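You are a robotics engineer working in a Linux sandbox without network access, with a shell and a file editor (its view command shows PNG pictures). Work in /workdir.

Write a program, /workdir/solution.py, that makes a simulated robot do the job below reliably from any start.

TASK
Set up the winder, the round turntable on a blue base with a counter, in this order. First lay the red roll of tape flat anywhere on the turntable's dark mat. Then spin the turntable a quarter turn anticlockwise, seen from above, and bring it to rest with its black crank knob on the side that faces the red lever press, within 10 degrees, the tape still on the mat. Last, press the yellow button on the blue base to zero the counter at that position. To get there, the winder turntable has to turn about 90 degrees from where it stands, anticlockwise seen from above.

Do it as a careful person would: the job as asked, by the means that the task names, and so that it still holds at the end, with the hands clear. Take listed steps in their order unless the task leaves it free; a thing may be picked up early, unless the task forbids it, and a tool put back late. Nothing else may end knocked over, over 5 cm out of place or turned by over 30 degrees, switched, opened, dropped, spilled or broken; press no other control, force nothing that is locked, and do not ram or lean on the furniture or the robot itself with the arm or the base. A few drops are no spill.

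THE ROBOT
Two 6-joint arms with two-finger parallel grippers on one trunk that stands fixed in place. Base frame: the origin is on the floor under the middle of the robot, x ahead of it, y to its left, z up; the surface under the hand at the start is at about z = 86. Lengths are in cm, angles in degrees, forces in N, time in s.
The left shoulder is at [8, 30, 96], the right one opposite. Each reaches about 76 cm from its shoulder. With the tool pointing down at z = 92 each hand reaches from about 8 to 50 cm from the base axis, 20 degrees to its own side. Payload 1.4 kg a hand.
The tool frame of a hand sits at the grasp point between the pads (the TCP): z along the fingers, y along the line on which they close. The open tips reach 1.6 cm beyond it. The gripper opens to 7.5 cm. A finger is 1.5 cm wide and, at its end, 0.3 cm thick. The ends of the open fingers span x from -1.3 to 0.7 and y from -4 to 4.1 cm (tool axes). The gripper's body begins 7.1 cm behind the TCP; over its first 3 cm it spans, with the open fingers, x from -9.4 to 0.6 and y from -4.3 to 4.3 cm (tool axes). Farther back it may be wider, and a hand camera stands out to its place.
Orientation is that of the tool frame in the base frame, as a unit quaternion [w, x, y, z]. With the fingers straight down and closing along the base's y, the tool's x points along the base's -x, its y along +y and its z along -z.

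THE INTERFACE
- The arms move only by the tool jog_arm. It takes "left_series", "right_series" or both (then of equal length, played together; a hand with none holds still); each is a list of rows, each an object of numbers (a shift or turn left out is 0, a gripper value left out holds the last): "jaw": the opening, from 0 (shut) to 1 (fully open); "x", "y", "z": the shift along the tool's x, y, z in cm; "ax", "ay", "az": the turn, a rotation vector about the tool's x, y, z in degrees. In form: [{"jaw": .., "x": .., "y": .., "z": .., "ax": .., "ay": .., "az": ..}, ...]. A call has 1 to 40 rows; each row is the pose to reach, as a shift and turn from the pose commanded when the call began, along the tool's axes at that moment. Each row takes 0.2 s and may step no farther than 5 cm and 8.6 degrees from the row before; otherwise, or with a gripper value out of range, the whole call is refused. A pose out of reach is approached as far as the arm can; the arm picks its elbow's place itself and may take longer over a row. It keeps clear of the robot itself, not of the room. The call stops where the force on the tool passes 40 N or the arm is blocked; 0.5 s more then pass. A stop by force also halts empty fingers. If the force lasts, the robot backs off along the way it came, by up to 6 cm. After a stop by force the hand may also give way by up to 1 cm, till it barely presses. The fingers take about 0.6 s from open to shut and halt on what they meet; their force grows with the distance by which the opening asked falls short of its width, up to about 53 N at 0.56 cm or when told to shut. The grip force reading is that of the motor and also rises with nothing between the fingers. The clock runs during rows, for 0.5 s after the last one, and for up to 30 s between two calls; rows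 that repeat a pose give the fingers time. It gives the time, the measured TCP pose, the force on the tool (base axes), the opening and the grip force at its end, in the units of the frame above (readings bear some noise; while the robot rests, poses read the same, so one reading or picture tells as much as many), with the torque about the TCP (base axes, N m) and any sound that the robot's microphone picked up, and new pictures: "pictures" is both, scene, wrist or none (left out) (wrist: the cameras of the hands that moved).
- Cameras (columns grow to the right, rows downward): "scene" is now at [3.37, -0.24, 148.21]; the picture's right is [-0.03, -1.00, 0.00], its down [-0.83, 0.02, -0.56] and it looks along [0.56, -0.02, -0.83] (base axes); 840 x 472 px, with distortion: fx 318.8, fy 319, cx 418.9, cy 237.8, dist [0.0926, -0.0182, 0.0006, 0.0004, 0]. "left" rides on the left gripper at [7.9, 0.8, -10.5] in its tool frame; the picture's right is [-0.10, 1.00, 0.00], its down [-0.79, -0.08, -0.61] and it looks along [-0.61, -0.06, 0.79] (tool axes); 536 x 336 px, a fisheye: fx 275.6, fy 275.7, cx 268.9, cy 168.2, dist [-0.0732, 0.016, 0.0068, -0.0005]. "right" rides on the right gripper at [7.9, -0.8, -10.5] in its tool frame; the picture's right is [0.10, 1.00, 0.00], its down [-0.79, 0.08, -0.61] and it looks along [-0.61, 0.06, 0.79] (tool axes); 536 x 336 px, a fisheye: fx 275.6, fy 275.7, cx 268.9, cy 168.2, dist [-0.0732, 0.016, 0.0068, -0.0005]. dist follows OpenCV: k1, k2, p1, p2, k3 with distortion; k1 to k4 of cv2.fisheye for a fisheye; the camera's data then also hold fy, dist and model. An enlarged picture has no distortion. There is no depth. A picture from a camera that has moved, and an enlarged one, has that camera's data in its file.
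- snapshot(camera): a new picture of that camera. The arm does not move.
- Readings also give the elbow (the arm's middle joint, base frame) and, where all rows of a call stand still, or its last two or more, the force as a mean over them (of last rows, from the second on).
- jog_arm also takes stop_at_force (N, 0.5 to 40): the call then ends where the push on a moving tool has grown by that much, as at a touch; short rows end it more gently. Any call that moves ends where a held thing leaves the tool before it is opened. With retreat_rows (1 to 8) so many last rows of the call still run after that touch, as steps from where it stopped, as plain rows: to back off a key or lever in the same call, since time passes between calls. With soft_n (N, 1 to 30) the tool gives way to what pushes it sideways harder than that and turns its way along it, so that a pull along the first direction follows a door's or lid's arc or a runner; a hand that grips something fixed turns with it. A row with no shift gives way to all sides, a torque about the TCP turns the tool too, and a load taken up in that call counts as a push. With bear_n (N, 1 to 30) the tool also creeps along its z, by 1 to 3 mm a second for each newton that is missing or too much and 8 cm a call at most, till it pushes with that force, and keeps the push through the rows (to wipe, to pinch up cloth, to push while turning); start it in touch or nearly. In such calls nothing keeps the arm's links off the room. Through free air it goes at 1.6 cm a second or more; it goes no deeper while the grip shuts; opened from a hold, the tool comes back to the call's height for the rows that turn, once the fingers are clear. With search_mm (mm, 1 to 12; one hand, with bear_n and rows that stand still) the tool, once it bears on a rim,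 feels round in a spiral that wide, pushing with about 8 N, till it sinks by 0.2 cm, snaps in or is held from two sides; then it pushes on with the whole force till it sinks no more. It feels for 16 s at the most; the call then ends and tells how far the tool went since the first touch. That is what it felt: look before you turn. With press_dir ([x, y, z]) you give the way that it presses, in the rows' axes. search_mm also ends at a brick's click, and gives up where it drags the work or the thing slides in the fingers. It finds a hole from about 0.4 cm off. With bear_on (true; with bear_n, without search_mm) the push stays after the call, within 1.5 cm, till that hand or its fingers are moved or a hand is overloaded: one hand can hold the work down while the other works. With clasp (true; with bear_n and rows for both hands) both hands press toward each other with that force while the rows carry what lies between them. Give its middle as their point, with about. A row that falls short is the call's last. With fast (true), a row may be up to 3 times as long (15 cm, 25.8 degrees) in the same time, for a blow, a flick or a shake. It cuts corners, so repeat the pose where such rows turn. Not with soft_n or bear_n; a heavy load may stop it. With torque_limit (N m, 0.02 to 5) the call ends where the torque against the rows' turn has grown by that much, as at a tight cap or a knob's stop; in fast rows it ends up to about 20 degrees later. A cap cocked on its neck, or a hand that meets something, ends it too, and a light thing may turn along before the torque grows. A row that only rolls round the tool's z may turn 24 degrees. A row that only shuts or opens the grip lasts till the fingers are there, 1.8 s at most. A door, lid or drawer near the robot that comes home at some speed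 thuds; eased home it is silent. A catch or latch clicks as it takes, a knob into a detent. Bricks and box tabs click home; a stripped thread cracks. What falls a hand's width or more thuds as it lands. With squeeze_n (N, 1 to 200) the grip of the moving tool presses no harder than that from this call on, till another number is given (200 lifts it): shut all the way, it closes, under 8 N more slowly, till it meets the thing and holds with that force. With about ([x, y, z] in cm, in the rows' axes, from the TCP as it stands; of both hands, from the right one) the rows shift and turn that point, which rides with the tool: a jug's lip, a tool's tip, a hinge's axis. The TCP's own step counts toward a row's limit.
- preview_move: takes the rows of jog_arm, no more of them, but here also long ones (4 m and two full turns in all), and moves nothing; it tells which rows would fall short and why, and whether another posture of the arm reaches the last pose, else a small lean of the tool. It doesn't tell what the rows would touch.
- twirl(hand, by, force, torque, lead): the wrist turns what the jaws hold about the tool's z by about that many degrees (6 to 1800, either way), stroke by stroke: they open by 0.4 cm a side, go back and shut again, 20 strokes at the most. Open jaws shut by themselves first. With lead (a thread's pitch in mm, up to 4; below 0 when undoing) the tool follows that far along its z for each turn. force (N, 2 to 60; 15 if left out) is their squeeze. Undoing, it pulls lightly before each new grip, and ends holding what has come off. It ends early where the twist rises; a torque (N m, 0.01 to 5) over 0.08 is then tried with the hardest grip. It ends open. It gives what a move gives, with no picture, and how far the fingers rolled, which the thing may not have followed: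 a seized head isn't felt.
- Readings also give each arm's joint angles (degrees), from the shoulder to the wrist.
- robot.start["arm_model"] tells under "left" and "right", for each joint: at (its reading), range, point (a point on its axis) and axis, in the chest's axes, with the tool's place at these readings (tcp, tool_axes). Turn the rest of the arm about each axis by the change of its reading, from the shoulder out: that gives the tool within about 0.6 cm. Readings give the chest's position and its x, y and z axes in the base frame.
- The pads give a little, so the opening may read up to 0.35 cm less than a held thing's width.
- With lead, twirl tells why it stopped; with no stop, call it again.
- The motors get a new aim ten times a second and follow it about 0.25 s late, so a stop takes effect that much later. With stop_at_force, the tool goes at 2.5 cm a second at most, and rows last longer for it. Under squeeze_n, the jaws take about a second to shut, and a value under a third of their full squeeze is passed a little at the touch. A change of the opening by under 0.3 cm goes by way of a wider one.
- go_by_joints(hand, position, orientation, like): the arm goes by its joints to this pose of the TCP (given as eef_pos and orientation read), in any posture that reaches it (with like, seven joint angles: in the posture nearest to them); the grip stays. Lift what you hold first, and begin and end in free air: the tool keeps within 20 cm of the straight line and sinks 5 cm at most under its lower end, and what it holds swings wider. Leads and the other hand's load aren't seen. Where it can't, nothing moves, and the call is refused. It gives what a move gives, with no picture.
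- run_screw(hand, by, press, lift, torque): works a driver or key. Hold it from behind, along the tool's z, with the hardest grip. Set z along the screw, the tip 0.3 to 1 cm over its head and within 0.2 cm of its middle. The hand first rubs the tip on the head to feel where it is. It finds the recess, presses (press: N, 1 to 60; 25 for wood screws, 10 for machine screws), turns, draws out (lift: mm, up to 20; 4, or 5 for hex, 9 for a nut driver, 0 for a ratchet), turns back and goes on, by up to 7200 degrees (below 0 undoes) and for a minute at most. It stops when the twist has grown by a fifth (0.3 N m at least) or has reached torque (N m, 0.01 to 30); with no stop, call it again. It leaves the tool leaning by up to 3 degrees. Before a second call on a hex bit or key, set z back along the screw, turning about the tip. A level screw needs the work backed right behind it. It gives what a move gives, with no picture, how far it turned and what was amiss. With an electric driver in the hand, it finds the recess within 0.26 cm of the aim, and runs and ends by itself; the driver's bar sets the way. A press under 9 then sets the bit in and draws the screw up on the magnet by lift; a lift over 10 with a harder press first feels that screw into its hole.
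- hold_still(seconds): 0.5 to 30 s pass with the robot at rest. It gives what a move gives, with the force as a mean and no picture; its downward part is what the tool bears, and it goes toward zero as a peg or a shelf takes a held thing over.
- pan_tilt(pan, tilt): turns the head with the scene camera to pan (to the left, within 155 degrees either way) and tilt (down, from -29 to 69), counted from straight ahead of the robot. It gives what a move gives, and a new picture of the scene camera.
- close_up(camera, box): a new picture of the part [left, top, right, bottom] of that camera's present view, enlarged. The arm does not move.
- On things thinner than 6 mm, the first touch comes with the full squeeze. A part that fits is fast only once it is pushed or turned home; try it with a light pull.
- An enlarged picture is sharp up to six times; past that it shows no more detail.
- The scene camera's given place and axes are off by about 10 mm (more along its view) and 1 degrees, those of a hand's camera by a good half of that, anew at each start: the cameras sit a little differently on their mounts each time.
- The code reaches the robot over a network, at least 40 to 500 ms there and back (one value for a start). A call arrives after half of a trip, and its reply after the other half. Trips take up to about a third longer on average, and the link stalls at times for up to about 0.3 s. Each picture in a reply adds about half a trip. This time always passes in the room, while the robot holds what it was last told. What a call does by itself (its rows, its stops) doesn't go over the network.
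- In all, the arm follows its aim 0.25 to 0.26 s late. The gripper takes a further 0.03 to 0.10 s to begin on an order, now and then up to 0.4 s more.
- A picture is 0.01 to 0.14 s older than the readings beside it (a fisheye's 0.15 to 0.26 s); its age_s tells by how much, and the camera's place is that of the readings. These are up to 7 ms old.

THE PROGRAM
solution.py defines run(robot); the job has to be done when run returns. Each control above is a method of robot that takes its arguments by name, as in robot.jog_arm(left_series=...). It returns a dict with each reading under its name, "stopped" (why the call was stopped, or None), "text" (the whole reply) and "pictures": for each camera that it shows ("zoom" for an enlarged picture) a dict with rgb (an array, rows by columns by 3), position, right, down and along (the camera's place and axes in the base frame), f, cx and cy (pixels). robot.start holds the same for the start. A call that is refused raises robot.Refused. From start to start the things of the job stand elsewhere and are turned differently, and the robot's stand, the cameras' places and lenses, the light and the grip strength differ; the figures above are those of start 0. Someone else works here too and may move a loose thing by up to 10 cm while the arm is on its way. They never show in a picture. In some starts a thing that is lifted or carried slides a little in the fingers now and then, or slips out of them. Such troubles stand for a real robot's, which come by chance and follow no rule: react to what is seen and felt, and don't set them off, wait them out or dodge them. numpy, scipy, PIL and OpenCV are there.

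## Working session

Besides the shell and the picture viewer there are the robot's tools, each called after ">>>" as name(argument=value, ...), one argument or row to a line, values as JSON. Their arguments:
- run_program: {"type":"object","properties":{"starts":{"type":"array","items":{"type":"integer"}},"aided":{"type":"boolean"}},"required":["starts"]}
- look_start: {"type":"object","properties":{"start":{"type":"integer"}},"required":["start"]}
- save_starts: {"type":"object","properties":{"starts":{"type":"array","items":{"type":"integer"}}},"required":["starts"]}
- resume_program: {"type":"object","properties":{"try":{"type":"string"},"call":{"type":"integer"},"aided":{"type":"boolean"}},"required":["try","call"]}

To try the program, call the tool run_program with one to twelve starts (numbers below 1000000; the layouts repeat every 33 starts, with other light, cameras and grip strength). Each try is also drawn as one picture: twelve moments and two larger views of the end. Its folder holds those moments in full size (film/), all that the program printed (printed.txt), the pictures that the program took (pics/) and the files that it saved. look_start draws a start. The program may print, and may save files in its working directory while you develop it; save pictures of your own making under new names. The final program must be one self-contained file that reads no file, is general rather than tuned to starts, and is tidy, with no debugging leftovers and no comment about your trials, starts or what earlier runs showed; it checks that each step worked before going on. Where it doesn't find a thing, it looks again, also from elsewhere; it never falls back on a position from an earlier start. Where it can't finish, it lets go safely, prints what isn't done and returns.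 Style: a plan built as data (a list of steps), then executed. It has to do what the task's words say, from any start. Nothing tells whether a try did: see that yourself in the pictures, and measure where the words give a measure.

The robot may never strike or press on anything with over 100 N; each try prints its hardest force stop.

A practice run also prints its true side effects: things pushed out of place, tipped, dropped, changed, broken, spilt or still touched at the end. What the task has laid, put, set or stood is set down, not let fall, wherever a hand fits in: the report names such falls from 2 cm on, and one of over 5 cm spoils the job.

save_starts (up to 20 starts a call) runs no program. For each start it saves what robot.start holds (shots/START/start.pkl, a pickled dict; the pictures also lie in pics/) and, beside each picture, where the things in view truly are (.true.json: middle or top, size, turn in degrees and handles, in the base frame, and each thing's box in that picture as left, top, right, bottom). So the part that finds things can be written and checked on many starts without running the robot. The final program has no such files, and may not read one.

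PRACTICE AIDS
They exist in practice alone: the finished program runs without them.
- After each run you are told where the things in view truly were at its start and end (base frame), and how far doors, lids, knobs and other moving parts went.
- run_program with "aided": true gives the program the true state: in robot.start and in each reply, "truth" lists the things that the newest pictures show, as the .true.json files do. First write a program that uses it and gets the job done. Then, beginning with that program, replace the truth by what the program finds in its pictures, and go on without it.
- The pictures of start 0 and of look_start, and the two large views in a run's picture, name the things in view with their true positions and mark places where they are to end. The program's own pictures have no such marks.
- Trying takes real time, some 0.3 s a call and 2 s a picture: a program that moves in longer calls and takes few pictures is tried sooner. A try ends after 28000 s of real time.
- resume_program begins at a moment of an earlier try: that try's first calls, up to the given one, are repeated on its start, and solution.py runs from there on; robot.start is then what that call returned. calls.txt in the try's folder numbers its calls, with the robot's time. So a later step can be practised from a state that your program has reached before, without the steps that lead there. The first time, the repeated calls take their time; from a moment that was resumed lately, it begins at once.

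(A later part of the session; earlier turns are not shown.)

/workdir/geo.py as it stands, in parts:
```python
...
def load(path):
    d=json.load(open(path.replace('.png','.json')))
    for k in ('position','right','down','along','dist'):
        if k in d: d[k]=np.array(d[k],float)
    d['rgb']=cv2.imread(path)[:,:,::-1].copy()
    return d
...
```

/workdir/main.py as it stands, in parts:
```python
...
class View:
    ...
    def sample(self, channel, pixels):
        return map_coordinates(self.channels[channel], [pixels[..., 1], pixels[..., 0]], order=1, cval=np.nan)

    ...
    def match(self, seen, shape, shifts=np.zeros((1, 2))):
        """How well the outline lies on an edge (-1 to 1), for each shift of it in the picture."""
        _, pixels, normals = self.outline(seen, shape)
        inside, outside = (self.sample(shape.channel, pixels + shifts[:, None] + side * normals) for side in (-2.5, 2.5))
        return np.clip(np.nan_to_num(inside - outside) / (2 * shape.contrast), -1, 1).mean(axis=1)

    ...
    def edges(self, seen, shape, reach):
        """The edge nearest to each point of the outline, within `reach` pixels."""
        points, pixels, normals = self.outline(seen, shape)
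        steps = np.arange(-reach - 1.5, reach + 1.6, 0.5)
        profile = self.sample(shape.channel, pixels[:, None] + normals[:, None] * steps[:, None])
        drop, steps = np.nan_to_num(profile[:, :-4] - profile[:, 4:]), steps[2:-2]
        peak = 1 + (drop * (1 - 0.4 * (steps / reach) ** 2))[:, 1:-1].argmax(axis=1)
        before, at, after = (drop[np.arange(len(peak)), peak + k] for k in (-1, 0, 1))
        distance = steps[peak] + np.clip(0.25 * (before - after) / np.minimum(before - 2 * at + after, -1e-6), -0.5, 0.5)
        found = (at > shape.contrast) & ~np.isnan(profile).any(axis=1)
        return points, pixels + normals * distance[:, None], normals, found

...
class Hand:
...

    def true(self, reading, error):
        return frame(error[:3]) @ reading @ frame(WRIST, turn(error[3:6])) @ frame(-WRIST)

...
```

```bash
cd /workdir && python3 margins.py runs/030_*; ls runs | tail -15; grep -v '^  #' runs/030_*120*/notes.txt | cut -c1-230
```

```text
030_start112 win [0.79 1.  ] err [ 0.2 -0.3  0.  -1.1 -0.7 -1.7] tape 1.00/0.78 knob 0.8 rel [92.59] gap 2.3 btn 2 F 11 el 39 n 4 pans 4 
030_start113 win [0.76 1.  ] err [ 1.2  0.6  0.6 -0.8  0.8  3.3] tape 1.00/1.00 knob 0.92 rel [92.05] gap 2.0 btn 2 F 10 el 35 n 4 pans 4 
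030_start114 win [0.78 1.  ] err [ 1.5  0.3 -0.4 -1.2  2.8 -0.2] tape 1.00/1.00 knob 0.92 rel [92.06] gap 1.1 btn 2 F 16 el 38 n 4 pans 4 
030_start115 win [0.77 1.  ] err [ 0.4 -0.8  0.1 -0.3 -0.5 -0.2] tape 1.00/0.89 knob 0.88 rel [91.77] gap 2.0 btn 2 F 12 el 44 n 4 pans 4 
030_start116 win [0.76 1.  ] err [-1.4  0.8  0.4 -0.1 -3.  -4.9] tape 1.00/0.92 knob 0.92 rel [92.59] gap 2.0 btn 2 F 10 el 43 n 4 pans 4 
030_start117 win [0.79 1.  ] err [ 0.4 -0.   0.2 -3.1 -1.6 -1.2] tape 0.93/0.79 knob 0.79 rel [92.32] gap 2.0 btn 2 F 9 el 42 n 4 pans 4 
030_start118 win [0.8 1. ] err [ 0.5 -0.6 -0.6 -0.3  3.6 -1.8] tape 1.00/0.78 knob 0.82 rel [92.38] gap 1.3 btn 2 F 10 el 39 n 4 pans 4 
030_start119 win [0.65 1.  ] err [ 0.4 -0.1  0.7 -0.5  1.4  1.8] tape 1.00/1.00 knob 0.94 rel [92.37] gap 2.0 btn 2 F 13 el 34 n 4 pans 4 
030_start120 win [0.78 1.  ] err [ 0.5  1.  -0.5 -1.8  3.2 -0.3] tape 1.00/0.98 knob 0.92 rel [91.65] gap 1.2 btn 2 F 16 el 24 n 4 pans 4 
030_start121 win [0.81 1.  ] err [ 0.7  0.  -0.5 -0.3  3.6 -2.6] tape 1.00/0.92 knob 0.83 rel [91.8] gap 1.6 btn 2 F 14 el 40 n 4 pans 4 
030_start122 win [0.82 1.  ] err [-0.4 -2.1 -0.1 -0.1  0.4 -1. ] tape 1.00/0.79 knob 0.83 rel [93.34] gap 1.3 btn 2 F 11 el 42 n 5 pans 5 
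030_start123 win [0.8 1. ] err [ 0.4  0.2  0.   0.1 -0.2 -1.8] tape 0.98/0.78 knob 0.82 rel [91.88] gap 1.6 btn 2 F 10 el 41 n 4 pans 4 
029_start109
029_start110
029_start111
030_start112
030_start113
030_start114
030_start115
030_start116
030_start117
030_start118
030_start119
030_start120
030_start121
030_start122
030_start123
inspect (array([77.03, 14.65, 91.3 ]), 0.9) knob 180.0 [0.92] tape [-38.79  11.27  -4.56] [-0.    0.01  1.  ] 40.4 [0.97 1.  ] (0.8s)
sight_winder [ 0.53  1.01 -0.52 -1.83  3.24 -0.33] [0.93 1.  ] [ 52.46  21.73 100.51] head -9.2 lean 42.3 (0.1s)
sight_tape [1. 1.] tape [32.9  24.34 87.08] (0.1s)
sight_tape [1. 1.] tape [32.84 24.24 87.06] (0.0s)
sight_tape [1. 1.] tape [32.92 24.27 87.06] (0.1s)
lower [32.22 24.42 87.84] head -12.0 lean 46.0 miss [ 0.17  0.08 -0.1 ] tip [33.08 24.35 86.2 ] (0.0s)
sight_held_tape [-0.16 -0.    1.41] (0.0s)
spot_on_mat [72.23 21.06 92.95] head -7.7 lean 54.0 spot [-3.48  6.3   0.95] gap 1.4 (0.6s)
sight_held_tape [ 0.14 -0.    1.13] (0.0s)
spot_on_mat [72.   20.6  93.03] head -8.1 lean 54.0 spot [-4.12  5.91  0.95] gap 1.2 (0.6s)
lower [72.   20.6  93.03] head -8.1 lean 54.0 miss [ 0.68 -0.13  0.55] tip [73.61 20.35 92.18] (0.0s)
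press tip [73.94 20.33 91.65] aim [72.72 20.5  90.61] (0.0s)
inspect (array([77.03, 14.65, 91.3 ]), 0.9) knob 179.3 [0.94] tape [-3.66  5.47  1.28] [-0.01 -0.    1.  ] 6.6 [0.99 1.  ] (0.5s)
sight_winder [ 0.53  1.   -0.56 -1.93  3.24 -0.35] [0.92 1.  ] [ 53.58  20.13 101.22] head -11.4 lean 45.2 (0.1s)
stroke 92.7 [69.6  25.73 92.6 ] head -12.2 lean 48.0 from 120.5 to -146.8 (1.2s)
lower [69.6  25.73 92.6 ] head -12.2 lean 48.0 miss [0.7  0.27 0.24] tip [71.08 25.86 91.35] (0.0s)
press tip [72.15 26.2  91.25] aim [69.96 25.65 89.1 ] (0.0s)
inspect (array([77.03, 14.65, 91.3 ]), 0.9) knob 271.3 [0.94] tape [-5.69 -3.49  1.16] [-0.01 -0.    1.  ] 6.7 [1. 1.] (0.6s)
sight_winder [ 0.53  0.98 -0.57 -1.96  3.24 -0.37] [0.96 1.  ] [ 53.36  20.2  100.9 ] head -11.4 lean 44.9 (0.1s)
sight_winder [ 0.71  0.99 -0.66 -2.18  3.41 -0.4 ] [0.78 1.  ] [59.82 11.82 95.  ] head -18.3 lean 39.7 (0.1s)
lower [60.27 11.14 91.65] head -19.2 lean 40.0 miss [ 0.25  0.11 -0.  ] tip [61.04 11.08 90.05] (0.0s)
press tip [61.6  10.99 89.76] aim [60.48 11.07 88.35] (0.0s)
press tip [62.14 10.86 89.59] aim [60.34 11.12 87.65] (0.0s)
inspect (array([77.03, 14.65, 91.3 ]), 0.9) knob 271.4 [0.94] tape [-5.7  -3.5   1.17] [-0.01 -0.    1.  ] 6.7 [1. 1.] (0.5s)
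```

```bash
cd /workdir && ls shots | wc -l && ls shots/0 shots/0/pics && cat shots/0/pics/*scene*.true.json | head -c 4000; python3 -m pyflakes main.py 2>&1 | head
```

```text
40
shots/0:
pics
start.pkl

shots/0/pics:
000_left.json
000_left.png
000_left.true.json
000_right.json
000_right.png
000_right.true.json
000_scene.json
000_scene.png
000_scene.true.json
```

View /workdir/start0/pics/000_scene.png

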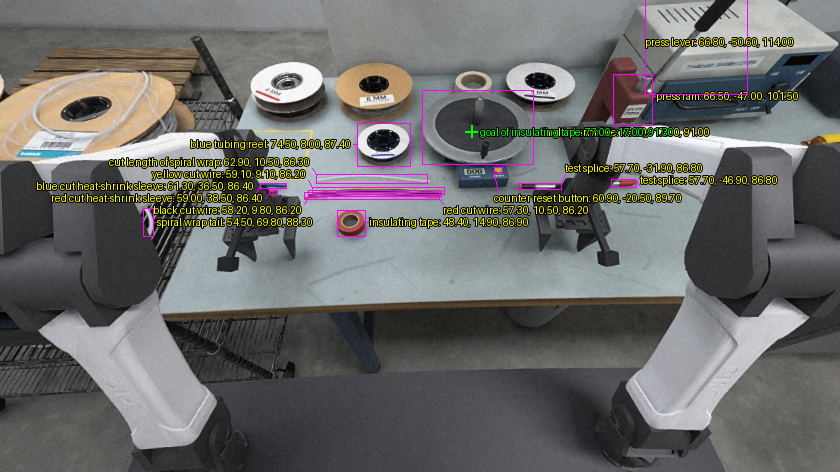

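```bash
cd /workdir && cat > t20.py <<'E'
import json,glob,numpy as np
rows=[]
for d in sorted(glob.glob('shots/*'),key=lambda s:int(s.split('/')[1])):
    T={}
    for f in glob.glob(d+'/pics/*.true.json'):
        for t in json.load(open(f))['things']: T.setdefault(t['name'],t)
    w=T.get('winder turntable'); 
    if not w: print(d,'no winder'); continue
    p=np.array(w['pivot']); k=np.array(w['handles'][0])
    b=lambda v: np.degrees(np.arctan2(v[1]-p[1],v[0]-p[0]))%360
    out=[d,p[:2],'now',w['now'],'knob %.1f'%b(k),'goal %.1f'%((b(k)+90)%360)]
    if 'press ram' in T: out+=['ram',T['press ram']['centre'][:2],'%.1f'%b(T['press ram']['centre'])]
    if 'press lever' in T: out+=['lever %.1f'%b(T['press lever']['pivot'])]
    print(*out)
E
python3 t20.py
```

```text
shots/0 [ 77. -17.] now 0.0 knob 180.0 goal 270.0 ram [66.5, -47.0] 250.7 lever 258.2
shots/1 [ 77. -12.] now 0.0 knob 180.0 goal 270.0 ram [66.5, -42.0] 250.7 lever 258.2
shots/2 [ 82. -12.] now 0.0 knob 180.0 goal 270.0 ram [71.5, -42.0] 250.7 lever 258.2
shots/3 [77. -7.] now 0.0 knob 180.0 goal 270.0 ram [66.5, -37.0] 250.7 lever 258.2
shots/4 [ 82. -12.] now 0.0 knob 180.0 goal 270.0 ram [71.5, -42.0] 250.7 lever 258.2
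shots/5 [ 77. -17.] now 0.0 knob 180.0 goal 270.0 ram [66.5, -47.0] 250.7 lever 258.2
shots/6 [ 82. -12.] now 0.0 knob 180.0 goal 270.0 ram [71.5, -42.0] 250.7 lever 258.2
shots/7 [77.  3.] now 0.0 knob 180.0 goal 270.0 ram [66.5, -27.0] 250.7 lever 258.2
shots/8 [ 77. -17.] now 0.0 knob 180.0 goal 270.0 ram [66.5, -47.0] 250.7 lever 258.2
shots/9 [ 82. -12.] now 0.0 knob 180.0 goal 270.0 ram [71.5, -42.0] 250.7 lever 258.2
shots/10 [77. -7.] now 0.0 knob 180.0 goal 270.0 ram [66.5, -37.0] 250.7 lever 258.2
shots/11 [ 77. -17.] now 0.0 knob 180.0 goal 270.0 ram [66.5, -47.0] 250.7
shots/12 [77. -7.] now 0.0 knob 180.0 goal 270.0 ram [66.5, -37.0] 250.7 lever 258.2
shots/13 [ 77. -12.] now 0.0 knob 180.0 goal 270.0 ram [66.5, -42.0] 250.7 lever 258.2
shots/14 [77.  3.] now 0.0 knob 180.0 goal 270.0 ram [66.5, -27.0] 250.7 lever 258.2
shots/15 [77. 13.] now 0.0 knob 180.0 goal 270.0 ram [66.5, -17.0] 250.7 lever 258.2
shots/16 [77. -7.] now 0.0 knob 180.0 goal 270.0 ram [66.5, -37.0] 250.7 lever 258.2
shots/17 [77. -7.] now 0.0 knob 180.0 goal 270.0 ram [66.5, -37.0] 250.7 lever 258.2
shots/18 [ 77. -17.] now 0.0 knob 180.0 goal 270.0 ram [66.5, -47.0] 250.7 lever 258.2
shots/19 [ 77. -17.] now 0.0 knob 180.0 goal 270.0 ram [66.5, -47.0] 250.7 lever 258.2
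shots/20 [77.  3.] now 0.0 knob 180.0 goal 270.0 ram [66.5, -27.0] 250.7 lever 258.2
shots/21 [77. 13.] now 0.0 knob 180.0 goal 270.0 ram [66.5, -17.0] 250.7 lever 258.2
shots/22 [ 82. -17.] now 0.0 knob 180.0 goal 270.0 ram [71.5, -47.0] 250.7
shots/23 [ 82. -12.] now 0.0 knob 180.0 goal 270.0 ram [71.5, -42.0] 250.7 lever 258.2
shots/24 [ 77. -17.] now 0.0 knob 180.0 goal 270.0 ram [66.5, -47.0] 250.7 lever 258.2
shots/25 [ 82. -17.] now 0.0 knob 180.0 goal 270.0 ram [71.5, -47.0] 250.7
shots/26 [77.  3.] now 0.0 knob 180.0 goal 270.0 ram [66.5, -27.0] 250.7 lever 258.2
shots/27 [77. -7.] now 0.0 knob 180.0 goal 270.0 ram [66.5, -37.0] 250.7 lever 258.2
shots/28 [ 82. -12.] now 0.0 knob 180.0 goal 270.0 ram [71.5, -42.0] 250.7 lever 258.2
shots/29 [77. -7.] now 0.0 knob 180.0 goal 270.0 ram [66.5, -37.0] 250.7 lever 258.2
shots/30 [ 82. -12.] now 0.0 knob 180.0 goal 270.0 ram [71.5, -42.0] 250.7 lever 258.2
shots/31 [ 77. -17.] now 0.0 knob 180.0 goal 270.0 ram [66.5, -47.0] 250.7 lever 258.2
shots/32 [77. -7.] now 0.0 knob 180.0 goal 270.0 ram [66.5, -37.0] 250.7 lever 258.2
shots/33 [ 77. -17.] now 0.0 knob 180.0 goal 270.0 ram [66.5, -47.0] 250.7 lever 258.2
shots/34 [ 77. -12.] now 0.0 knob 180.0 goal 270.0 ram [66.5, -42.0] 250.7 lever 258.2
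shots/35 [ 82. -12.] now 0.0 knob 180.0 goal 270.0 ram [71.5, -42.0] 250.7 lever 258.2
shots/36 [77. -7.] now 0.0 knob 180.0 goal 270.0 ram [66.5, -37.0] 250.7 lever 258.2
shots/37 [ 82. -12.] now 0.0 knob 180.0 goal 270.0 ram [71.5, -42.0] 250.7 lever 258.2
shots/38 [ 77. -17.] now 0.0 knob 180.0 goal 270.0 ram [66.5, -47.0] 250.7 lever 258.2
shots/39 [ 82. -12.] now 0.0 knob 180.0 goal 270.0 ram [71.5, -42.0] 250.7 lever 258.2
```

```bash
cd /workdir && cp main.py main_v5.py && python3 - <<'E'
s=open('main.py').read()
a='''        inside, outside = (self.sample(shape.channel, pixels + shifts[:, None] + side * normals) for side in (-2.5, 2.5))
'''
b='''        pixels = pixels + shifts[:, None]
        inside, outside = (self.sample(shape.channel, pixels + side * normals) for side in (-2.5, 2.5))
'''
assert a in s; s=s.replace(a,b)
a='''        distance = steps[peak] + np.clip(0.25 * (before - after) / np.minimum(before - 2 * at + after, -1e-6), -0.5, 0.5)
'''
b='''        curvature = np.minimum(before - 2 * at + after, -1e-6)
        distance = steps[peak] + np.clip(0.25 * (before - after) / curvature, -0.5, 0.5)
'''
assert a in s; s=s.replace(a,b)
open('main.py','w').write(s)
E
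awk 'length>120{print FILENAME": "FNR": "length}' main.py
python3 - <<'E'
import ast,re,collections
src=open('/workdir/main.py').read(); t=ast.parse(src)
loads=collections.Counter(); stores=set()
for n in ast.walk(t):
    if isinstance(n,ast.Name):
        (loads.update([n.id]) if isinstance(n.ctx,ast.Load) else stores.add(n.id))
    elif isinstance(n,ast.Attribute):
        (loads.update([n.attr]) if isinstance(n.ctx,ast.Load) else stores.add(n.attr))
    elif isinstance(n,(ast.FunctionDef,ast.ClassDef)): stores.add(n.name)
    elif isinstance(n,ast.alias): stores.add((n.asname or n.name).split('.')[0])
print('unused:',sorted(s for s in stores if not loads[s]))
for f in ast.walk(t):
    if isinstance(f,ast.FunctionDef):
        used={n.id for n in ast.walk(f) if isinstance(n,ast.Name) and isinstance(n.ctx,ast.Load)}
        loc={n.id for n in ast.walk(f) if isinstance(n,ast.Name) and isinstance(n.ctx,ast.Store)}|{a.arg for a in f.args.args}
        un=[x for x in loc-used if x not in('_',)]
        if un: print(f.name,un)
E
grep -n -i -E 'open\(|start [0-9]|trial|earlier|debug|todo|truth' main.py; grep -n 'print(' main.py
```

```text
unused: ['_', '__init__', 'run']
true ['self']
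715:                print(f"While withdrawing: {trouble}.")
937:            print("Done.")
942:            print("Not done: " + "; ".join(step.aim for step in open_steps) + ".")
950:                print(f"While trying to {step.aim}: {trouble}.")
```

```bash
cd /workdir && python3 - <<'E'
s=open('main.py').read()
a='''    def true(self, reading, error):
'''
b='''    @staticmethod
    def true(reading, error):
'''
assert a in s; s=s.replace(a,b)
open('main.py','w').write(s)
E
cp main.py main_v6.py && cp main.py solution.py && python3 -c "import solution; print('ok')" && diff main_v5.py solution.py
```

```text
ok
193c193,194
<         inside, outside = (self.sample(shape.channel, pixels + shifts[:, None] + side * normals) for side in (-2.5, 2.5))
---
>         pixels = pixels + shifts[:, None]
>         inside, outside = (self.sample(shape.channel, pixels + side * normals) for side in (-2.5, 2.5))
212c213,214
<         distance = steps[peak] + np.clip(0.25 * (before - after) / np.minimum(before - 2 * at + after, -1e-6), -0.5, 0.5)
---
>         curvature = np.minimum(before - 2 * at + after, -1e-6)
>         distance = steps[peak] + np.clip(0.25 * (before - after) / curvature, -0.5, 0.5)
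406c408,409
<     def true(self, reading, error):
---
>     @staticmethod
>     def true(reading, error):
```

>>> run_program(
  starts=[124,125,126,127,128,129,130,131,132,133,134,135],
)

```text
start 124: the program ran to its end; ended at 159 s after 82 calls; force stops 0; side effects: none; picture: runs/031_start124/film.png
truly, at the start (base frame, cm): insulating tape middle [57.5, -24.0, 86.9], turned -130.0 degrees; winder mat top [82.0, -17.0, 91.3], turned -90.0 degrees; winder turntable middle [81.8, -17.0, 91.0], turned to 0.0 degrees (shut 0.0, open 360.0); counter reset button middle [65.9, -20.5, 89.7], slid to -0.0 (shut 0.0, open 0.3); black cut heat-shrink sleeve middle [61.7, 40.5, 86.4]; red cut heat-shrink sleeve middle [64.0, 38.5, 86.4]; blue cut heat-shrink sleeve middle [66.3, 36.5, 86.4]; test splice middle [62.7, -46.7, 86.8], turned -94.0 degrees; red cut wire middle [62.3, 10.5, 86.2]; black cut wire middle [63.2, 9.8, 86.2]; yellow cut wire middle [64.1, 9.1, 86.2]; cut length of spiral wrap middle [67.9, 10.5, 86.3]; press ram middle [71.5, -47.0, 101.5], slid to -0.0 (shut 0.0, open 3.8); test splice middle [62.7, -61.7, 86.8], turned -89.0 degrees; spiral wrap tail middle [59.5, 69.8, 88.3]
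truly, at the end (base frame, cm): insulating tape middle [87.8, -22.0, 92.3], turned -26.0 degrees; winder mat top [82.0, -17.0, 91.3], turned -2.0 degrees; winder turntable middle [82.0, -17.2, 91.0], turned to 87.6 degrees (shut 0.0, open 360.0); counter reset button middle [65.9, -20.5, 89.7], slid to -0.0 (shut 0.0, open 0.3); black cut heat-shrink sleeve middle [61.7, 40.5, 86.4]; test splice middle [62.7, -46.7, 86.8], turned -94.0 degrees; red cut heat-shrink sleeve middle [64.0, 38.5, 86.4]; blue cut heat-shrink sleeve middle [66.3, 36.5, 86.4]
truly, parts that move: winder turntable turns from 0 (shut) to 360 (open) degrees: 0 at the start, -1.9 to 87.8 on the way, 87.6 at the end; counter reset button slides from 0 (shut) to 3 (open) mm: -0 at the start, -0 to 3 on the way, -0 at the end; press ram slides from 0 (shut) to 38 (open) mm: -0 at the start, -0 to -0 on the way, -0 at the end; press lever turns from 0 (shut) to 70 (open) degrees: -0 at the start, -0 to -0 on the way, -0 at the end
Done.

start 125: the program ran to its end; ended at 137 s after 68 calls; force stops 0; side effects: none; picture: runs/031_start125/film.png
truly, at the start (base frame, cm): insulating tape middle [32.7, 11.4, 86.9], turned 97.0 degrees; winder mat top [77.0, 3.0, 91.3], turned -90.0 degrees; winder turntable middle [76.8, 3.0, 91.0], turned to 0.0 degrees (shut 0.0, open 360.0); counter reset button middle [60.9, -0.5, 89.7], slid to -0.0 (shut 0.0, open 0.3); test splice middle [53.7, -30.0, 86.8], turned -89.0 degrees; red cut wire middle [57.3, 30.5, 86.2]; black cut wire middle [58.2, 29.8, 86.2]; yellow cut wire middle [59.1, 29.1, 86.2]; test splice middle [53.7, -15.0, 86.8], turned -94.0 degrees; cut length of spiral wrap middle [62.9, 30.5, 86.3]; press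 ram middle [66.5, -27.0, 101.5], slid to -0.0 (shut 0.0, open 3.8); blue cut heat-shrink sleeve middle [61.3, 56.5, 86.4]; red cut heat-shrink sleeve middle [59.0, 58.5, 86.4]; black cut heat-shrink sleeve middle [56.7, 60.5, 86.4]; blue tubing reel middle [74.5, 28.0, 87.4], turned -90.0 degrees; press lever middle [66.8, -30.6, 114.0], turned to -0.0 degrees (shut 0.0, open 70.0)
truly, at the end (base frame, cm): insulating tape middle [71.4, -1.1, 92.3], turned -165.0 degrees; winder mat top [77.0, 3.0, 91.3], turned -2.0 degrees; winder turntable middle [77.0, 2.8, 91.0], turned to 88.0 degrees (shut 0.0, open 360.0); counter reset button middle [60.9, -0.5, 89.7], slid to -0.0 (shut 0.0, open 0.3); test splice middle [53.7, -30.0, 86.8], turned -89.0 degrees; red cut wire middle [57.3, 30.5, 86.2]; black cut wire middle [58.2, 29.8, 86.2]; test splice middle [53.7, -15.0, 86.8], turned -94.0 degrees; yellow cut wire middle [59.1, 29.1, 86.2]; press ram middle [66.5, -27.0, 101.5], slid to -0.0 (shut 0.0, open 3.8); cut length of spiral wrap middle [62.9, 30.5, 86.3]; press lever middle [66.8, -30.6, 114.0], turned to -0.0 degrees (shut 0.0, open 70.0); black cut heat-shrink sleeve middle [56.7, 60.5, 86.4]; red cut heat-shrink sleeve middle [59.0, 58.5, 86.4]
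truly, parts that move: winder turntable turns from 0 (shut) to 360 (open) degrees: 0 at the start, -5.7 to 88.7 on the way, 88 at the end; counter reset button slides from 0 (shut) to 3 (open) mm: -0 at the start, -0 to 3 on the way, -0 at the end; press ram slides from 0 (shut) to 38 (open) mm: -0 at the start, -0 to -0 on the way, -0 at the end; press lever turns from 0 (shut) to 70 (open) degrees: -0 at the start, -0 to -0 on the way, -0 at the end
Done.

start 126: the program ran to its end; ended at 169 s after 86 calls; force stops 0; side effects: none; picture: runs/031_start126/film.png
truly, at the start (base frame, cm): insulating tape middle [40.0, 4.2, 86.9], turned 118.0 degrees; winder mat top [77.0, -7.0, 91.3], turned -90.0 degrees; winder turntable middle [76.8, -7.0, 91.0], turned to 0.0 degrees (shut 0.0, open 360.0); counter reset button middle [60.9, -10.5, 89.7], slid to -0.0 (shut 0.0, open 0.3); red cut wire middle [57.3, 20.5, 86.2]; test splice middle [57.7, -39.3, 86.8], turned -94.0 degrees; black cut wire middle [58.2, 19.8, 86.2]; yellow cut wire middle [59.1, 19.1, 86.2]; cut length of spiral wrap middle [62.9, 20.5, 86.3]; black cut heat-shrink sleeve middle [56.7, 50.5, 86.4]; red cut heat-shrink sleeve middle [59.0, 48.5, 86.4]; blue cut heat-shrink sleeve middle [61.3, 46.5, 86.4]; test splice middle [57.7, -54.3, 86.8], turned -89.0 degrees; press ram middle [66.5, -37.0, 101.5], slid to -0.0 (shut 0.0, open 3.8); blue tubing reel middle [74.5, 18.0, 87.4], turned -90.0 degrees; press lever middle [66.8, -40.6, 114.0], turned to -0.0 degrees (shut 0.0, open 70.0)
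truly, at the end (base frame, cm): insulating tape middle [82.7, -11.5, 92.3], turned 158.0 degrees; winder mat top [77.0, -7.0, 91.3], turned -1.0 degrees; winder turntable middle [77.0, -7.2, 91.0], turned to 89.0 degrees (shut 0.0, open 360.0); counter reset button middle [60.9, -10.5, 89.7], slid to -0.0 (shut 0.0, open 0.3); test splice middle [57.7, -39.3, 86.8], turned -94.0 degrees; black cut heat-shrink sleeve middle [56.7, 50.5, 86.4]; red cut wire middle [57.3, 20.5, 86.2]; red cut heat-shrink sleeve middle [59.0, 48.5, 86.4]; black cut wire middle [58.2, 19.8, 86.2]; test splice middle [57.7, -54.3, 86.8], turned -89.0 degrees; press ram middle [66.5, -37.0, 101.5], slid to -0.0 (shut 0.0, open 3.8); blue cut heat-shrink sleeve middle [61.3, 46.5, 86.4]; yellow cut wire middle [59.1, 19.1, 86.2]; press lever middle [66.8, -40.6, 114.0], turned to -0.0 degrees (shut 0.0, open 70.0); cut length of spiral wrap middle [62.9, 20.5, 86.3]
truly, parts that move: winder turntable turns from 0 (shut) to 360 (open) degrees: 0 at the start, -3.5 to 89.3 on the way, 89 at the end; counter reset button slides from 0 (shut) to 3 (open) mm: -0 at the start, -0 to 3 on the way, -0 at the end; press ram slides from 0 (shut) to 38 (open) mm: -0 at the start, -0 to -0 on the way, -0 at the end; press lever turns from 0 (shut) to 70 (open) degrees: -0 at the start, -0 to -0 on the way, -0 at the end
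While trying to lay the tape flat on the mat: the tape slipped out of the fingers.
Done.

start 127: the program ran to its end; ended at 163 s after 82 calls; force stops 0; side effects: none; picture: runs/031_start127/film.png
truly, at the start (base frame, cm): insulating tape middle [40.3, -8.2, 86.9], turned 145.0 degrees; winder mat top [82.0, -12.0, 91.3], turned -90.0 degrees; winder turntable middle [81.8, -12.0, 91.0], turned to 0.0 degrees (shut 0.0, open 360.0); counter reset button middle [65.9, -15.5, 89.7], slid to -0.0 (shut 0.0, open 0.3); test splice middle [49.7, -30.0, 86.8], turned -94.0 degrees; test splice middle [49.7, -45.0, 86.8], turned -89.0 degrees; red cut wire middle [62.3, 15.5, 86.2]; black cut wire middle [63.2, 14.8, 86.2]; blue cut heat-shrink sleeve middle [66.3, 41.5, 86.4]; yellow cut wire middle [64.1, 14.1, 86.2]; cut length of spiral wrap middle [67.9, 15.5, 86.3]; press ram middle [71.5, -42.0, 101.5], slid to -0.0 (shut 0.0, open 3.8); blue tubing reel middle [79.5, 13.0, 87.4], turned -90.0 degrees; press lever middle [71.8, -45.6, 114.0], turned to -0.0 degrees (shut 0.0, open 70.0)
truly, at the end (base frame, cm): insulating tape middle [87.3, -16.8, 92.3], turned -149.0 degrees; winder mat top [82.0, -12.0, 91.3], turned -2.0 degrees; winder turntable middle [82.0, -12.2, 91.0], turned to 87.7 degrees (shut 0.0, open 360.0); counter reset button middle [65.9, -15.5, 89.7], slid to -0.0 (shut 0.0, open 0.3); test splice middle [49.7, -30.0, 86.8], turned -94.0 degrees; test splice middle [49.7, -45.0, 86.8], turned -89.0 degrees; black cut heat-shrink sleeve middle [61.7, 45.5, 86.4]; red cut heat-shrink sleeve middle [64.0, 43.5, 86.4]; blue cut heat-shrink sleeve middle [66.3, 41.5, 86.4]; red cut wire middle [62.3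, 15.5, 86.2]
truly, parts that move: winder turntable turns from 0 (shut) to 360 (open) degrees: 0 at the start, -4.3 to 87.7 on the way, 87.7 at the end; counter reset button slides from 0 (shut) to 3 (open) mm: -0 at the start, -0 to 3 on the way, -0 at the end; press ram slides from 0 (shut) to 38 (open) mm: -0 at the start, -0 to -0 on the way, -0 at the end; press lever turns from 0 (shut) to 70 (open) degrees: -0 at the start, -0 to -0 on the way, -0 at the end
Done.

start 128: the program ran to its end; ended at 143 s after 68 calls; force stops 0; side effects: none; picture: runs/031_start128/film.png
truly, at the start (base frame, cm): insulating tape middle [51.8, -8.7, 86.9], turned -116.0 degrees; winder mat top [77.0, -7.0, 91.3], turned -90.0 degrees; winder turntable middle [76.8, -7.0, 91.0], turned to 0.0 degrees (shut 0.0, open 360.0); counter reset button middle [60.9, -10.5, 89.7], slid to -0.0 (shut 0.0, open 0.3); test splice middle [57.7, -37.4, 86.8], turned -94.0 degrees; red cut wire middle [57.3, 20.5, 86.2]; black cut wire middle [58.2, 19.8, 86.2]; yellow cut wire middle [59.1, 19.1, 86.2]; cut length of spiral wrap middle [62.9, 20.5, 86.3]; black cut heat-shrink sleeve middle [56.7, 50.5, 86.4]; red cut heat-shrink sleeve middle [59.0, 48.5, 86.4]; blue cut heat-shrink sleeve middle [61.3, 46.5, 86.4]; test splice middle [57.7, -52.4, 86.8], turned -89.0 degrees; press ram middle [66.5, -37.0, 101.5], slid to -0.0 (shut 0.0, open 3.8); blue tubing reel middle [74.5, 18.0, 87.4], turned -90.0 degrees; press lever middle [66.8, -40.6, 114.0], turned to -0.0 degrees (shut 0.0, open 70.0)
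truly, at the end (base frame, cm): insulating tape middle [83.0, -11.1, 92.3], turned -23.0 degrees; winder mat top [77.0, -7.0, 91.3], turned -1.0 degrees; winder turntable middle [77.0, -7.2, 91.0], turned to 89.3 degrees (shut 0.0, open 360.0); counter reset button middle [60.9, -10.5, 89.7], slid to -0.0 (shut 0.0, open 0.3); test splice middle [57.7, -37.4, 86.8], turned -94.0 degrees; black cut heat-shrink sleeve middle [56.7, 50.5, 86.4]; red cut wire middle [57.3, 20.5, 86.2]; red cut heat-shrink sleeve middle [59.0, 48.5, 86.4]; test splice middle [57.7, -52.4, 86.8], turned -89.0 degrees; black cut wire middle [58.2, 19.8, 86.2]; press ram middle [66.5, -37.0, 101.5], slid to -0.0 (shut 0.0, open 3.8); yellow cut wire middle [59.1, 19.1, 86.2]; blue cut heat-shrink sleeve middle [61.3, 46.5, 86.4]; press lever middle [66.8, -40.6, 114.0], turned to -0.0 degrees (shut 0.0, open 70.0); cut length of spiral wrap middle [62.9, 20.5, 86.3]
truly, parts that move: winder turntable turns from 0 (shut) to 360 (open) degrees: 0 at the start, -3.2 to 89.7 on the way, 89.3 at the end; counter reset button slides from 0 (shut) to 3 (open) mm: -0 at the start, -0 to 3 on the way, -0 at the end; press ram slides from 0 (shut) to 38 (open) mm: -0 at the start, -0 to -0 on the way, -0 at the end; press lever turns from 0 (shut) to 70 (open) degrees: -0 at the start, -0 to -0 on the way, -0 at the end
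Done.

start 129: the program ran to its end; ended at 162 s after 68 calls; force stops 0; side effects: none; picture: runs/031_start129/film.png
truly, at the start (base frame, cm): insulating tape middle [51.6, 4.6, 86.9], turned 78.0 degrees; winder mat top [82.0, -12.0, 91.3], turned -90.0 degrees; winder turntable middle [81.8, -12.0, 91.0], turned to 0.0 degrees (shut 0.0, open 360.0); counter reset button middle [65.9, -15.5, 89.7], slid to -0.0 (shut 0.0, open 0.3); test splice middle [62.7, -25.2, 86.8], turned -94.0 degrees; test splice middle [62.7, -40.2, 86.8], turned -89.0 degrees; red cut wire middle [62.3, 15.5, 86.2]; black cut heat-shrink sleeve middle [61.7, 45.5, 86.4]; black cut wire middle [63.2, 14.8, 86.2]; yellow cut wire middle [64.1, 14.1, 86.2]; blue cut heat-shrink sleeve middle [66.3, 41.5, 86.4]; cut length of spiral wrap middle [67.9, 15.5, 86.3]; press ram middle [71.5, -42.0, 101.5], slid to -0.0 (shut 0.0, open 3.8); blue tubing reel middle [79.5, 13.0, 87.4], turned -90.0 degrees; press lever middle [71.8, -45.6, 114.0], turned to -0.0 degrees (shut 0.0, open 70.0)
truly, at the end (base frame, cm): insulating tape middle [87.6, -16.7, 92.3], turned 152.0 degrees; winder mat top [82.0, -12.0, 91.3], turned -3.0 degrees; winder turntable middle [82.0, -12.2, 91.0], turned to 87.2 degrees (shut 0.0, open 360.0); counter reset button middle [65.9, -15.5, 89.7], slid to -0.0 (shut 0.0, open 0.3); black cut heat-shrink sleeve middle [61.7, 45.5, 86.4]; test splice middle [62.7, -40.2, 86.8], turned -89.0 degrees; test splice middle [62.7, -25.2, 86.8], turned -94.0 degrees; red cut heat-shrink sleeve middle [64.0, 43.5, 86.4]; blue cut heat-shrink sleeve middle [66.3, 41.5, 86.4]; red cut wire middle [62.3, 15.5, 86.2]
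truly, parts that move: winder turntable turns from 0 (shut) to 360 (open) degrees: 0 at the start, -4 to 87.4 on the way, 87.2 at the end; counter reset button slides from 0 (shut) to 3 (open) mm: -0 at the start, -0 to 3 on the way, -0 at the end; press ram slides from 0 (shut) to 38 (open) mm: -0 at the start, -0 to -0 on the way, -0 at the end; press lever turns from 0 (shut) to 70 (open) degrees: -0 at the start, -0 to -0 on the way, -0 at the end
Done.

start 130: the program ran to its end; ended at 133 s after 68 calls; force stops 0; side effects: none; picture: runs/031_start130/film.png
truly, at the start (base frame, cm): insulating tape middle [44.1, -3.7, 86.9], turned 70.0 degrees; winder mat top [77.0, -17.0, 91.3], turned -90.0 degrees; winder turntable middle [76.8, -17.0, 91.0], turned to 0.0 degrees (shut 0.0, open 360.0); counter reset button middle [60.9, -20.5, 89.7], slid to -0.0 (shut 0.0, open 0.3); test splice middle [42.0, -35.0, 86.8], turned -94.0 degrees; test splice middle [42.0, -50.0, 86.8], turned -89.0 degrees; red cut heat-shrink sleeve middle [59.0, 38.5, 86.4]; blue cut heat-shrink sleeve middle [61.3, 36.5, 86.4]; red cut wire middle [57.3, 10.5, 86.2]; black cut wire middle [58.2, 9.8, 86.2]; yellow cut wire middle [59.1, 9.1, 86.2]; cut length of spiral wrap middle [62.9, 10.5, 86.3]; press ram middle [66.5, -47.0, 101.5], slid to -0.0 (shut 0.0, open 3.8); blue tubing reel middle [74.5, 8.0, 87.4], turned -90.0 degrees; press lever middle [66.8, -50.6, 114.0], turned to -0.0 degrees (shut 0.0, open 70.0); spiral wrap tail middle [54.5, 69.8, 88.3]
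truly, at the end (base frame, cm): insulating tape middle [82.0, -20.8, 92.3], turned 135.0 degrees; winder mat top [77.0, -17.0, 91.3], turned 1.0 degrees; winder turntable middle [77.0, -17.2, 91.0], turned to 90.7 degrees (shut 0.0, open 360.0); counter reset button middle [60.9, -20.5, 89.7], slid to -0.0 (shut 0.0, open 0.3); test splice middle [42.0, -35.0, 86.8], turned -94.0 degrees; test splice middle [42.0, -50.0, 86.8], turned -89.0 degrees; black cut heat-shrink sleeve middle [56.7, 40.5, 86.4]; red cut heat-shrink sleeve middle [59.0, 38.5, 86.4]; blue cut heat-shrink sleeve middle [61.3, 36.5, 86.4]; press ram middle [66.5, -47.0, 101.5], slid to -0.0 (shut 0.0, open 3.8); press lever middle [66.8, -50.6, 114.0], turned to -0.0 degrees (shut 0.0, open 70.0); red cut wire middle [57.3, 10.5, 86.2]
truly, parts that move: winder turntable turns from 0 (shut) to 360 (open) degrees: 0 at the start, -3.8 to 91.1 on the way, 90.7 at the end; counter reset button slides from 0 (shut) to 3 (open) mm: -0 at the start, -0 to 3 on the way, -0 at the end; press ram slides from 0 (shut) to 38 (open) mm: -0 at the start, -0 to -0 on the way, -0 at the end; press lever turns from 0 (shut) to 70 (open) degrees: -0 at the start, -0 to -0 on the way, -0 at the end
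Done.

start 131: the program ran to its end; ended at 150 s after 68 calls; force stops 0; side effects: none; picture: runs/031_start131/film.png
truly, at the start (base frame, cm): insulating tape middle [36.3, 7.9, 86.9], turned -58.0 degrees; winder mat top [77.0, -7.0, 91.3], turned -90.0 degrees; winder turntable middle [76.8, -7.0, 91.0], turned to 0.0 degrees (shut 0.0, open 360.0); counter reset button middle [60.9, -10.5, 89.7], slid to -0.0 (shut 0.0, open 0.3); test splice middle [57.7, -34.6, 86.8], turned -89.0 degrees; red cut wire middle [57.3, 20.5, 86.2]; test splice middle [57.7, -19.6, 86.8], turned -94.0 degrees; black cut wire middle [58.2, 19.8, 86.2]; yellow cut wire middle [59.1, 19.1, 86.2]; cut length of spiral wrap middle [62.9, 20.5, 86.3]; black cut heat-shrink sleeve middle [56.7, 50.5, 86.4]; red cut heat-shrink sleeve middle [59.0, 48.5, 86.4]; blue cut heat-shrink sleeve middle [61.3, 46.5, 86.4]; press ram middle [66.5, -37.0, 101.5], slid to -0.0 (shut 0.0, open 3.8); blue tubing reel middle [74.5, 18.0, 87.4], turned -90.0 degrees; press lever middle [66.8, -40.6, 114.0], turned to -0.0 degrees (shut 0.0, open 70.0)
truly, at the end (base frame, cm): insulating tape middle [82.7, -11.4, 92.3], turned -5.0 degrees; winder mat top [77.0, -7.0, 91.3], turned -2.0 degrees; winder turntable middle [77.0, -7.2, 91.0], turned to 87.8 degrees (shut 0.0, open 360.0); counter reset button middle [60.9, -10.5, 89.7], slid to -0.0 (shut 0.0, open 0.3); test splice middle [57.7, -34.6, 86.8], turned -89.0 degrees; red cut wire middle [57.3, 20.5, 86.2]; black cut heat-shrink sleeve middle [56.7, 50.5, 86.4]; black cut wire middle [58.2, 19.8, 86.2]; red cut heat-shrink sleeve middle [59.0, 48.5, 86.4]; yellow cut wire middle [59.1, 19.1, 86.2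]; test splice middle [57.7, -19.6, 86.8], turned -94.0 degrees; blue cut heat-shrink sleeve middle [61.3, 46.5, 86.4]; press ram middle [66.5, -37.0, 101.5], slid to -0.0 (shut 0.0, open 3.8); cut length of spiral wrap middle [62.9, 20.5, 86.3]; press lever middle [66.8, -40.6, 114.0], turned to -0.0 degrees (shut 0.0, open 70.0)
truly, parts that move: winder turntable turns from 0 (shut) to 360 (open) degrees: 0 at the start, -4.9 to 87.9 on the way, 87.8 at the end; counter reset button slides from 0 (shut) to 3 (open) mm: -0 at the start, -0 to 3 on the way, -0 at the end; press ram slides from 0 (shut) to 38 (open) mm: -0 at the start, -0 to -0 on the way, -0 at the end; press lever turns from 0 (shut) to 70 (open) degrees: -0 at the start, -0 to -0 on the way, -0 at the end
Done.

start 132: the program ran to its end; ended at 299 s after 145 calls; force stops 0; side effects: none; picture: runs/031_start132/film.png
truly, at the start (base frame, cm): insulating tape middle [48.4, 14.9, 86.9], turned -145.0 degrees; winder mat top [77.0, -17.0, 91.3], turned -90.0 degrees; winder turntable middle [76.8, -17.0, 91.0], turned to 0.0 degrees (shut 0.0, open 360.0); counter reset button middle [60.9, -20.5, 89.7], slid to -0.0 (shut 0.0, open 0.3); test splice middle [57.7, -31.9, 86.8], turned -94.0 degrees; red cut heat-shrink sleeve middle [59.0, 38.5, 86.4]; blue cut heat-shrink sleeve middle [61.3, 36.5, 86.4]; test splice middle [57.7, -46.9, 86.8], turned -89.0 degrees; red cut wire middle [57.3, 10.5, 86.2]; black cut wire middle [58.2, 9.8, 86.2]; yellow cut wire middle [59.1, 9.1, 86.2]; cut length of spiral wrap middle [62.9, 10.5, 86.3]; press ram middle [66.5, -47.0, 101.5], slid to -0.0 (shut 0.0, open 3.8); blue tubing reel middle [74.5, 8.0, 87.4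], turned -90.0 degrees; press lever middle [66.8, -50.6, 114.0], turned to -0.0 degrees (shut 0.0, open 70.0); spiral wrap tail middle [54.5, 69.8, 88.3]
truly, at the end (base frame, cm): insulating tape middle [83.8, -20.8, 92.3], turned -88.0 degrees; winder mat top [77.0, -17.0, 91.3], turned -1.0 degrees; winder turntable middle [77.0, -17.2, 91.0], turned to 88.9 degrees (shut 0.0, open 360.0); counter reset button middle [60.9, -20.5, 89.7], slid to -0.0 (shut 0.0, open 0.3); black cut heat-shrink sleeve middle [56.7, 40.5, 86.4]; test splice middle [57.7, -31.9, 86.8], turned -94.0 degrees; red cut heat-shrink sleeve middle [59.0, 38.5, 86.4]; test splice middle [57.7, -46.9, 86.8], turned -89.0 degrees; blue cut heat-shrink sleeve middle [61.3, 36.5, 86.4]; press ram middle [66.5, -47.0, 101.5], slid to -0.0 (shut 0.0, open 3.8); press lever middle [66.8, -50.6, 114.0], turned to -0.0 degrees (shut 0.0, open 70.0); red cut wire middle [57.3, 10.5, 86.2]
truly, parts that move: winder turntable turns from 0 (shut) to 360 (open) degrees: 0 at the start, -4.5 to 89.1 on the way, 88.9 at the end; counter reset button slides from 0 (shut) to 3 (open) mm: -0 at the start, -0 to 3 on the way, -0 at the end; press ram slides from 0 (shut) to 38 (open) mm: -0 at the start, -0 to -0 on the way, -0 at the end; press lever turns from 0 (shut) to 70 (open) degrees: -0 at the start, -0 to -0 on the way, -0 at the end
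While trying to lay the tape flat on the mat: the right hand cannot get at the tape.
While trying to lay the tape flat on the mat: the tape slipped out of the fingers.
Done.

start 133: the program ran to its end; ended at 137 s after 68 calls; force stops 0; side effects: none; picture: runs/031_start133/film.png
truly, at the start (base frame, cm): insulating tape middle [47.0, 6.2, 86.9], turned 175.0 degrees; winder mat top [77.0, -12.0, 91.3], turned -90.0 degrees; winder turntable middle [76.8, -12.0, 91.0], turned to 0.0 degrees (shut 0.0, open 360.0); counter reset button middle [60.9, -15.5, 89.7], slid to -0.0 (shut 0.0, open 0.3); test splice middle [45.8, -30.0, 86.8], turned -94.0 degrees; test splice middle [45.8, -45.0, 86.8], turned -89.0 degrees; red cut wire middle [57.3, 15.5, 86.2]; black cut heat-shrink sleeve middle [56.7, 45.5, 86.4]; red cut heat-shrink sleeve middle [59.0, 43.5, 86.4]; black cut wire middle [58.2, 14.8, 86.2]; yellow cut wire middle [59.1, 14.1, 86.2]; cut length of spiral wrap middle [62.9, 15.5, 86.3]; press ram middle [66.5, -42.0, 101.5], slid to -0.0 (shut 0.0, open 3.8); blue tubing reel middle [74.5, 13.0, 87.4], turned -90.0 degrees; press lever middle [66.8, -45.6, 114.0], turned to -0.0 degrees (shut 0.0, open 70.0)
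truly, at the end (base frame, cm): insulating tape middle [82.5, -16.4, 92.3], turned -126.0 degrees; winder mat top [77.0, -12.0, 91.3], turned -1.0 degrees; winder turntable middle [77.0, -12.2, 91.0], turned to 88.7 degrees (shut 0.0, open 360.0); counter reset button middle [60.9, -15.5, 89.7], slid to -0.0 (shut 0.0, open 0.3); test splice middle [45.8, -30.0, 86.8], turned -94.0 degrees; test splice middle [45.8, -45.0, 86.8], turned -89.0 degrees; black cut heat-shrink sleeve middle [56.7, 45.5, 86.4]; red cut heat-shrink sleeve middle [59.0, 43.5, 86.4]; press ram middle [66.5, -42.0, 101.5], slid to -0.0 (shut 0.0, open 3.8); blue cut heat-shrink sleeve middle [61.3, 41.5, 86.4]; red cut wire middle [57.3, 15.5, 86.2]; black cut wire middle [58.2, 14.8, 86.2]; press lever middle [66.8, -45.6, 114.0], turned to -0.0 degrees (shut 0.0, open 70.0); yellow cut wire middle [59.1, 14.1, 86.2]; cut length of spiral wrap middle [62.9, 15.5, 86.3]
truly, parts that move: winder turntable turns from 0 (shut) to 360 (open) degrees: 0 at the start, -4.2 to 88.9 on the way, 88.7 at the end; counter reset button slides from 0 (shut) to 3 (open) mm: -0 at the start, -0 to 3 on the way, -0 at the end; press ram slides from 0 (shut) to 38 (open) mm: -0 at the start, -0 to -0 on the way, -0 at the end; press lever turns from 0 (shut) to 70 (open) degrees: -0 at the start, -0 to -0 on the way, -0 at the end
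Done.

start 134: the program ran to its end; ended at 162 s after 72 calls; force stops 0; side effects: none; picture: runs/031_start134/film.png
truly, at the start (base frame, cm): insulating tape middle [53.6, 7.8, 86.9], turned 92.0 degrees; winder mat top [82.0, -12.0, 91.3], turned -90.0 degrees; winder turntable middle [81.8, -12.0, 91.0], turned to 0.0 degrees (shut 0.0, open 360.0); counter reset button middle [65.9, -15.5, 89.7], slid to -0.0 (shut 0.0, open 0.3); test splice middle [52.4, -30.0, 86.8], turned -94.0 degrees; test splice middle [52.4, -45.0, 86.8], turned -89.0 degrees; red cut wire middle [62.3, 15.5, 86.2]; black cut wire middle [63.2, 14.8, 86.2]; red cut heat-shrink sleeve middle [64.0, 43.5, 86.4]; yellow cut wire middle [64.1, 14.1, 86.2]; blue cut heat-shrink sleeve middle [66.3, 41.5, 86.4]; cut length of spiral wrap middle [67.9, 15.5, 86.3]; press ram middle [71.5, -42.0, 101.5], slid to -0.0 (shut 0.0, open 3.8); blue tubing reel middle [79.5, 13.0, 87.4], turned -90.0 degrees; press lever middle [71.8, -45.6, 114.0], turned to -0.0 degrees (shut 0.0, open 70.0)
truly, at the end (base frame, cm): insulating tape middle [87.9, -16.9, 92.3], turned 154.0 degrees; winder mat top [82.0, -12.0, 91.3], turned -1.0 degrees; winder turntable middle [82.0, -12.2, 91.0], turned to 89.1 degrees (shut 0.0, open 360.0); counter reset button middle [65.9, -15.5, 89.7], slid to -0.0 (shut 0.0, open 0.3); test splice middle [52.4, -30.0, 86.8], turned -94.0 degrees; test splice middle [52.4, -45.0, 86.8], turned -89.0 degrees; black cut heat-shrink sleeve middle [61.7, 45.5, 86.4]; red cut heat-shrink sleeve middle [64.0, 43.5, 86.4]; blue cut heat-shrink sleeve middle [66.3, 41.5, 86.4]
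truly, parts that move: winder turntable turns from 0 (shut) to 360 (open) degrees: 0 at the start, -3.5 to 89.3 on the way, 89.1 at the end; counter reset button slides from 0 (shut) to 3 (open) mm: -0 at the start, -0 to 3 on the way, -0 at the end; press ram slides from 0 (shut) to 38 (open) mm: -0 at the start, -0 to -0 on the way, -0 at the end; press lever turns from 0 (shut) to 70 (open) degrees: -0 at the start, -0 to -0 on the way, -0 at the end
Done.

start 135: the program ran to its end; ended at 137 s after 68 calls; force stops 0; side effects: none; picture: runs/031_start135/film.png
truly, at the start (base frame, cm): insulating tape middle [43.7, -1.6, 86.9], turned -83.0 degrees; winder mat top [77.0, -7.0, 91.3], turned -90.0 degrees; winder turntable middle [76.8, -7.0, 91.0], turned to 0.0 degrees (shut 0.0, open 360.0); counter reset button middle [60.9, -10.5, 89.7], slid to -0.0 (shut 0.0, open 0.3); test splice middle [57.7, -34.0, 86.8], turned -94.0 degrees; red cut wire middle [57.3, 20.5, 86.2]; black cut wire middle [58.2, 19.8, 86.2]; yellow cut wire middle [59.1, 19.1, 86.2]; cut length of spiral wrap middle [62.9, 20.5, 86.3]; test splice middle [57.7, -49.0, 86.8], turned -89.0 degrees; black cut heat-shrink sleeve middle [56.7, 50.5, 86.4]; red cut heat-shrink sleeve middle [59.0, 48.5, 86.4]; blue cut heat-shrink sleeve middle [61.3, 46.5, 86.4]; press ram middle [66.5, -37.0, 101.5], slid to -0.0 (shut 0.0, open 3.8); blue tubing reel middle [74.5, 18.0, 87.4], turned -90.0 degrees; press lever middle [66.8, -40.6, 114.0], turned to -0.0 degrees (shut 0.0, open 70.0)
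truly, at the end (base frame, cm): insulating tape middle [82.9, -11.2, 92.3], turned -14.0 degrees; winder mat top [77.0, -7.0, 91.3], turned -1.0 degrees; winder turntable middle [77.0, -7.2, 91.0], turned to 89.3 degrees (shut 0.0, open 360.0); counter reset button middle [60.9, -10.5, 89.7], slid to -0.0 (shut 0.0, open 0.3); test splice middle [57.7, -34.0, 86.8], turned -94.0 degrees; test splice middle [57.7, -49.0, 86.8], turned -89.0 degrees; black cut heat-shrink sleeve middle [56.7, 50.5, 86.4]; press ram middle [66.5, -37.0, 101.5], slid to -0.0 (shut 0.0, open 3.8); red cut wire middle [57.3, 20.5, 86.2]; red cut heat-shrink sleeve middle [59.0, 48.5, 86.4]; black cut wire middle [58.2, 19.8, 86.2]; press lever middle [66.8, -40.6, 114.0], turned to -0.0 degrees (shut 0.0, open 70.0); blue cut heat-shrink sleeve middle [61.3, 46.5, 86.4]; yellow cut wire middle [59.1, 19.1, 86.2]; cut length of spiral wrap middle [62.9, 20.5, 86.3]
truly, parts that move: winder turntable turns from 0 (shut) to 360 (open) degrees: 0 at the start, -4 to 89.7 on the way, 89.3 at the end; counter reset button slides from 0 (shut) to 3 (open) mm: -0 at the start, -0 to 3 on the way, -0 at the end; press ram slides from 0 (shut) to 38 (open) mm: -0 at the start, -0 to -0 on the way, -0 at the end; press lever turns from 0 (shut) to 70 (open) degrees: -0 at the start, -0 to -0 on the way, -0 at the end
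Done.
```

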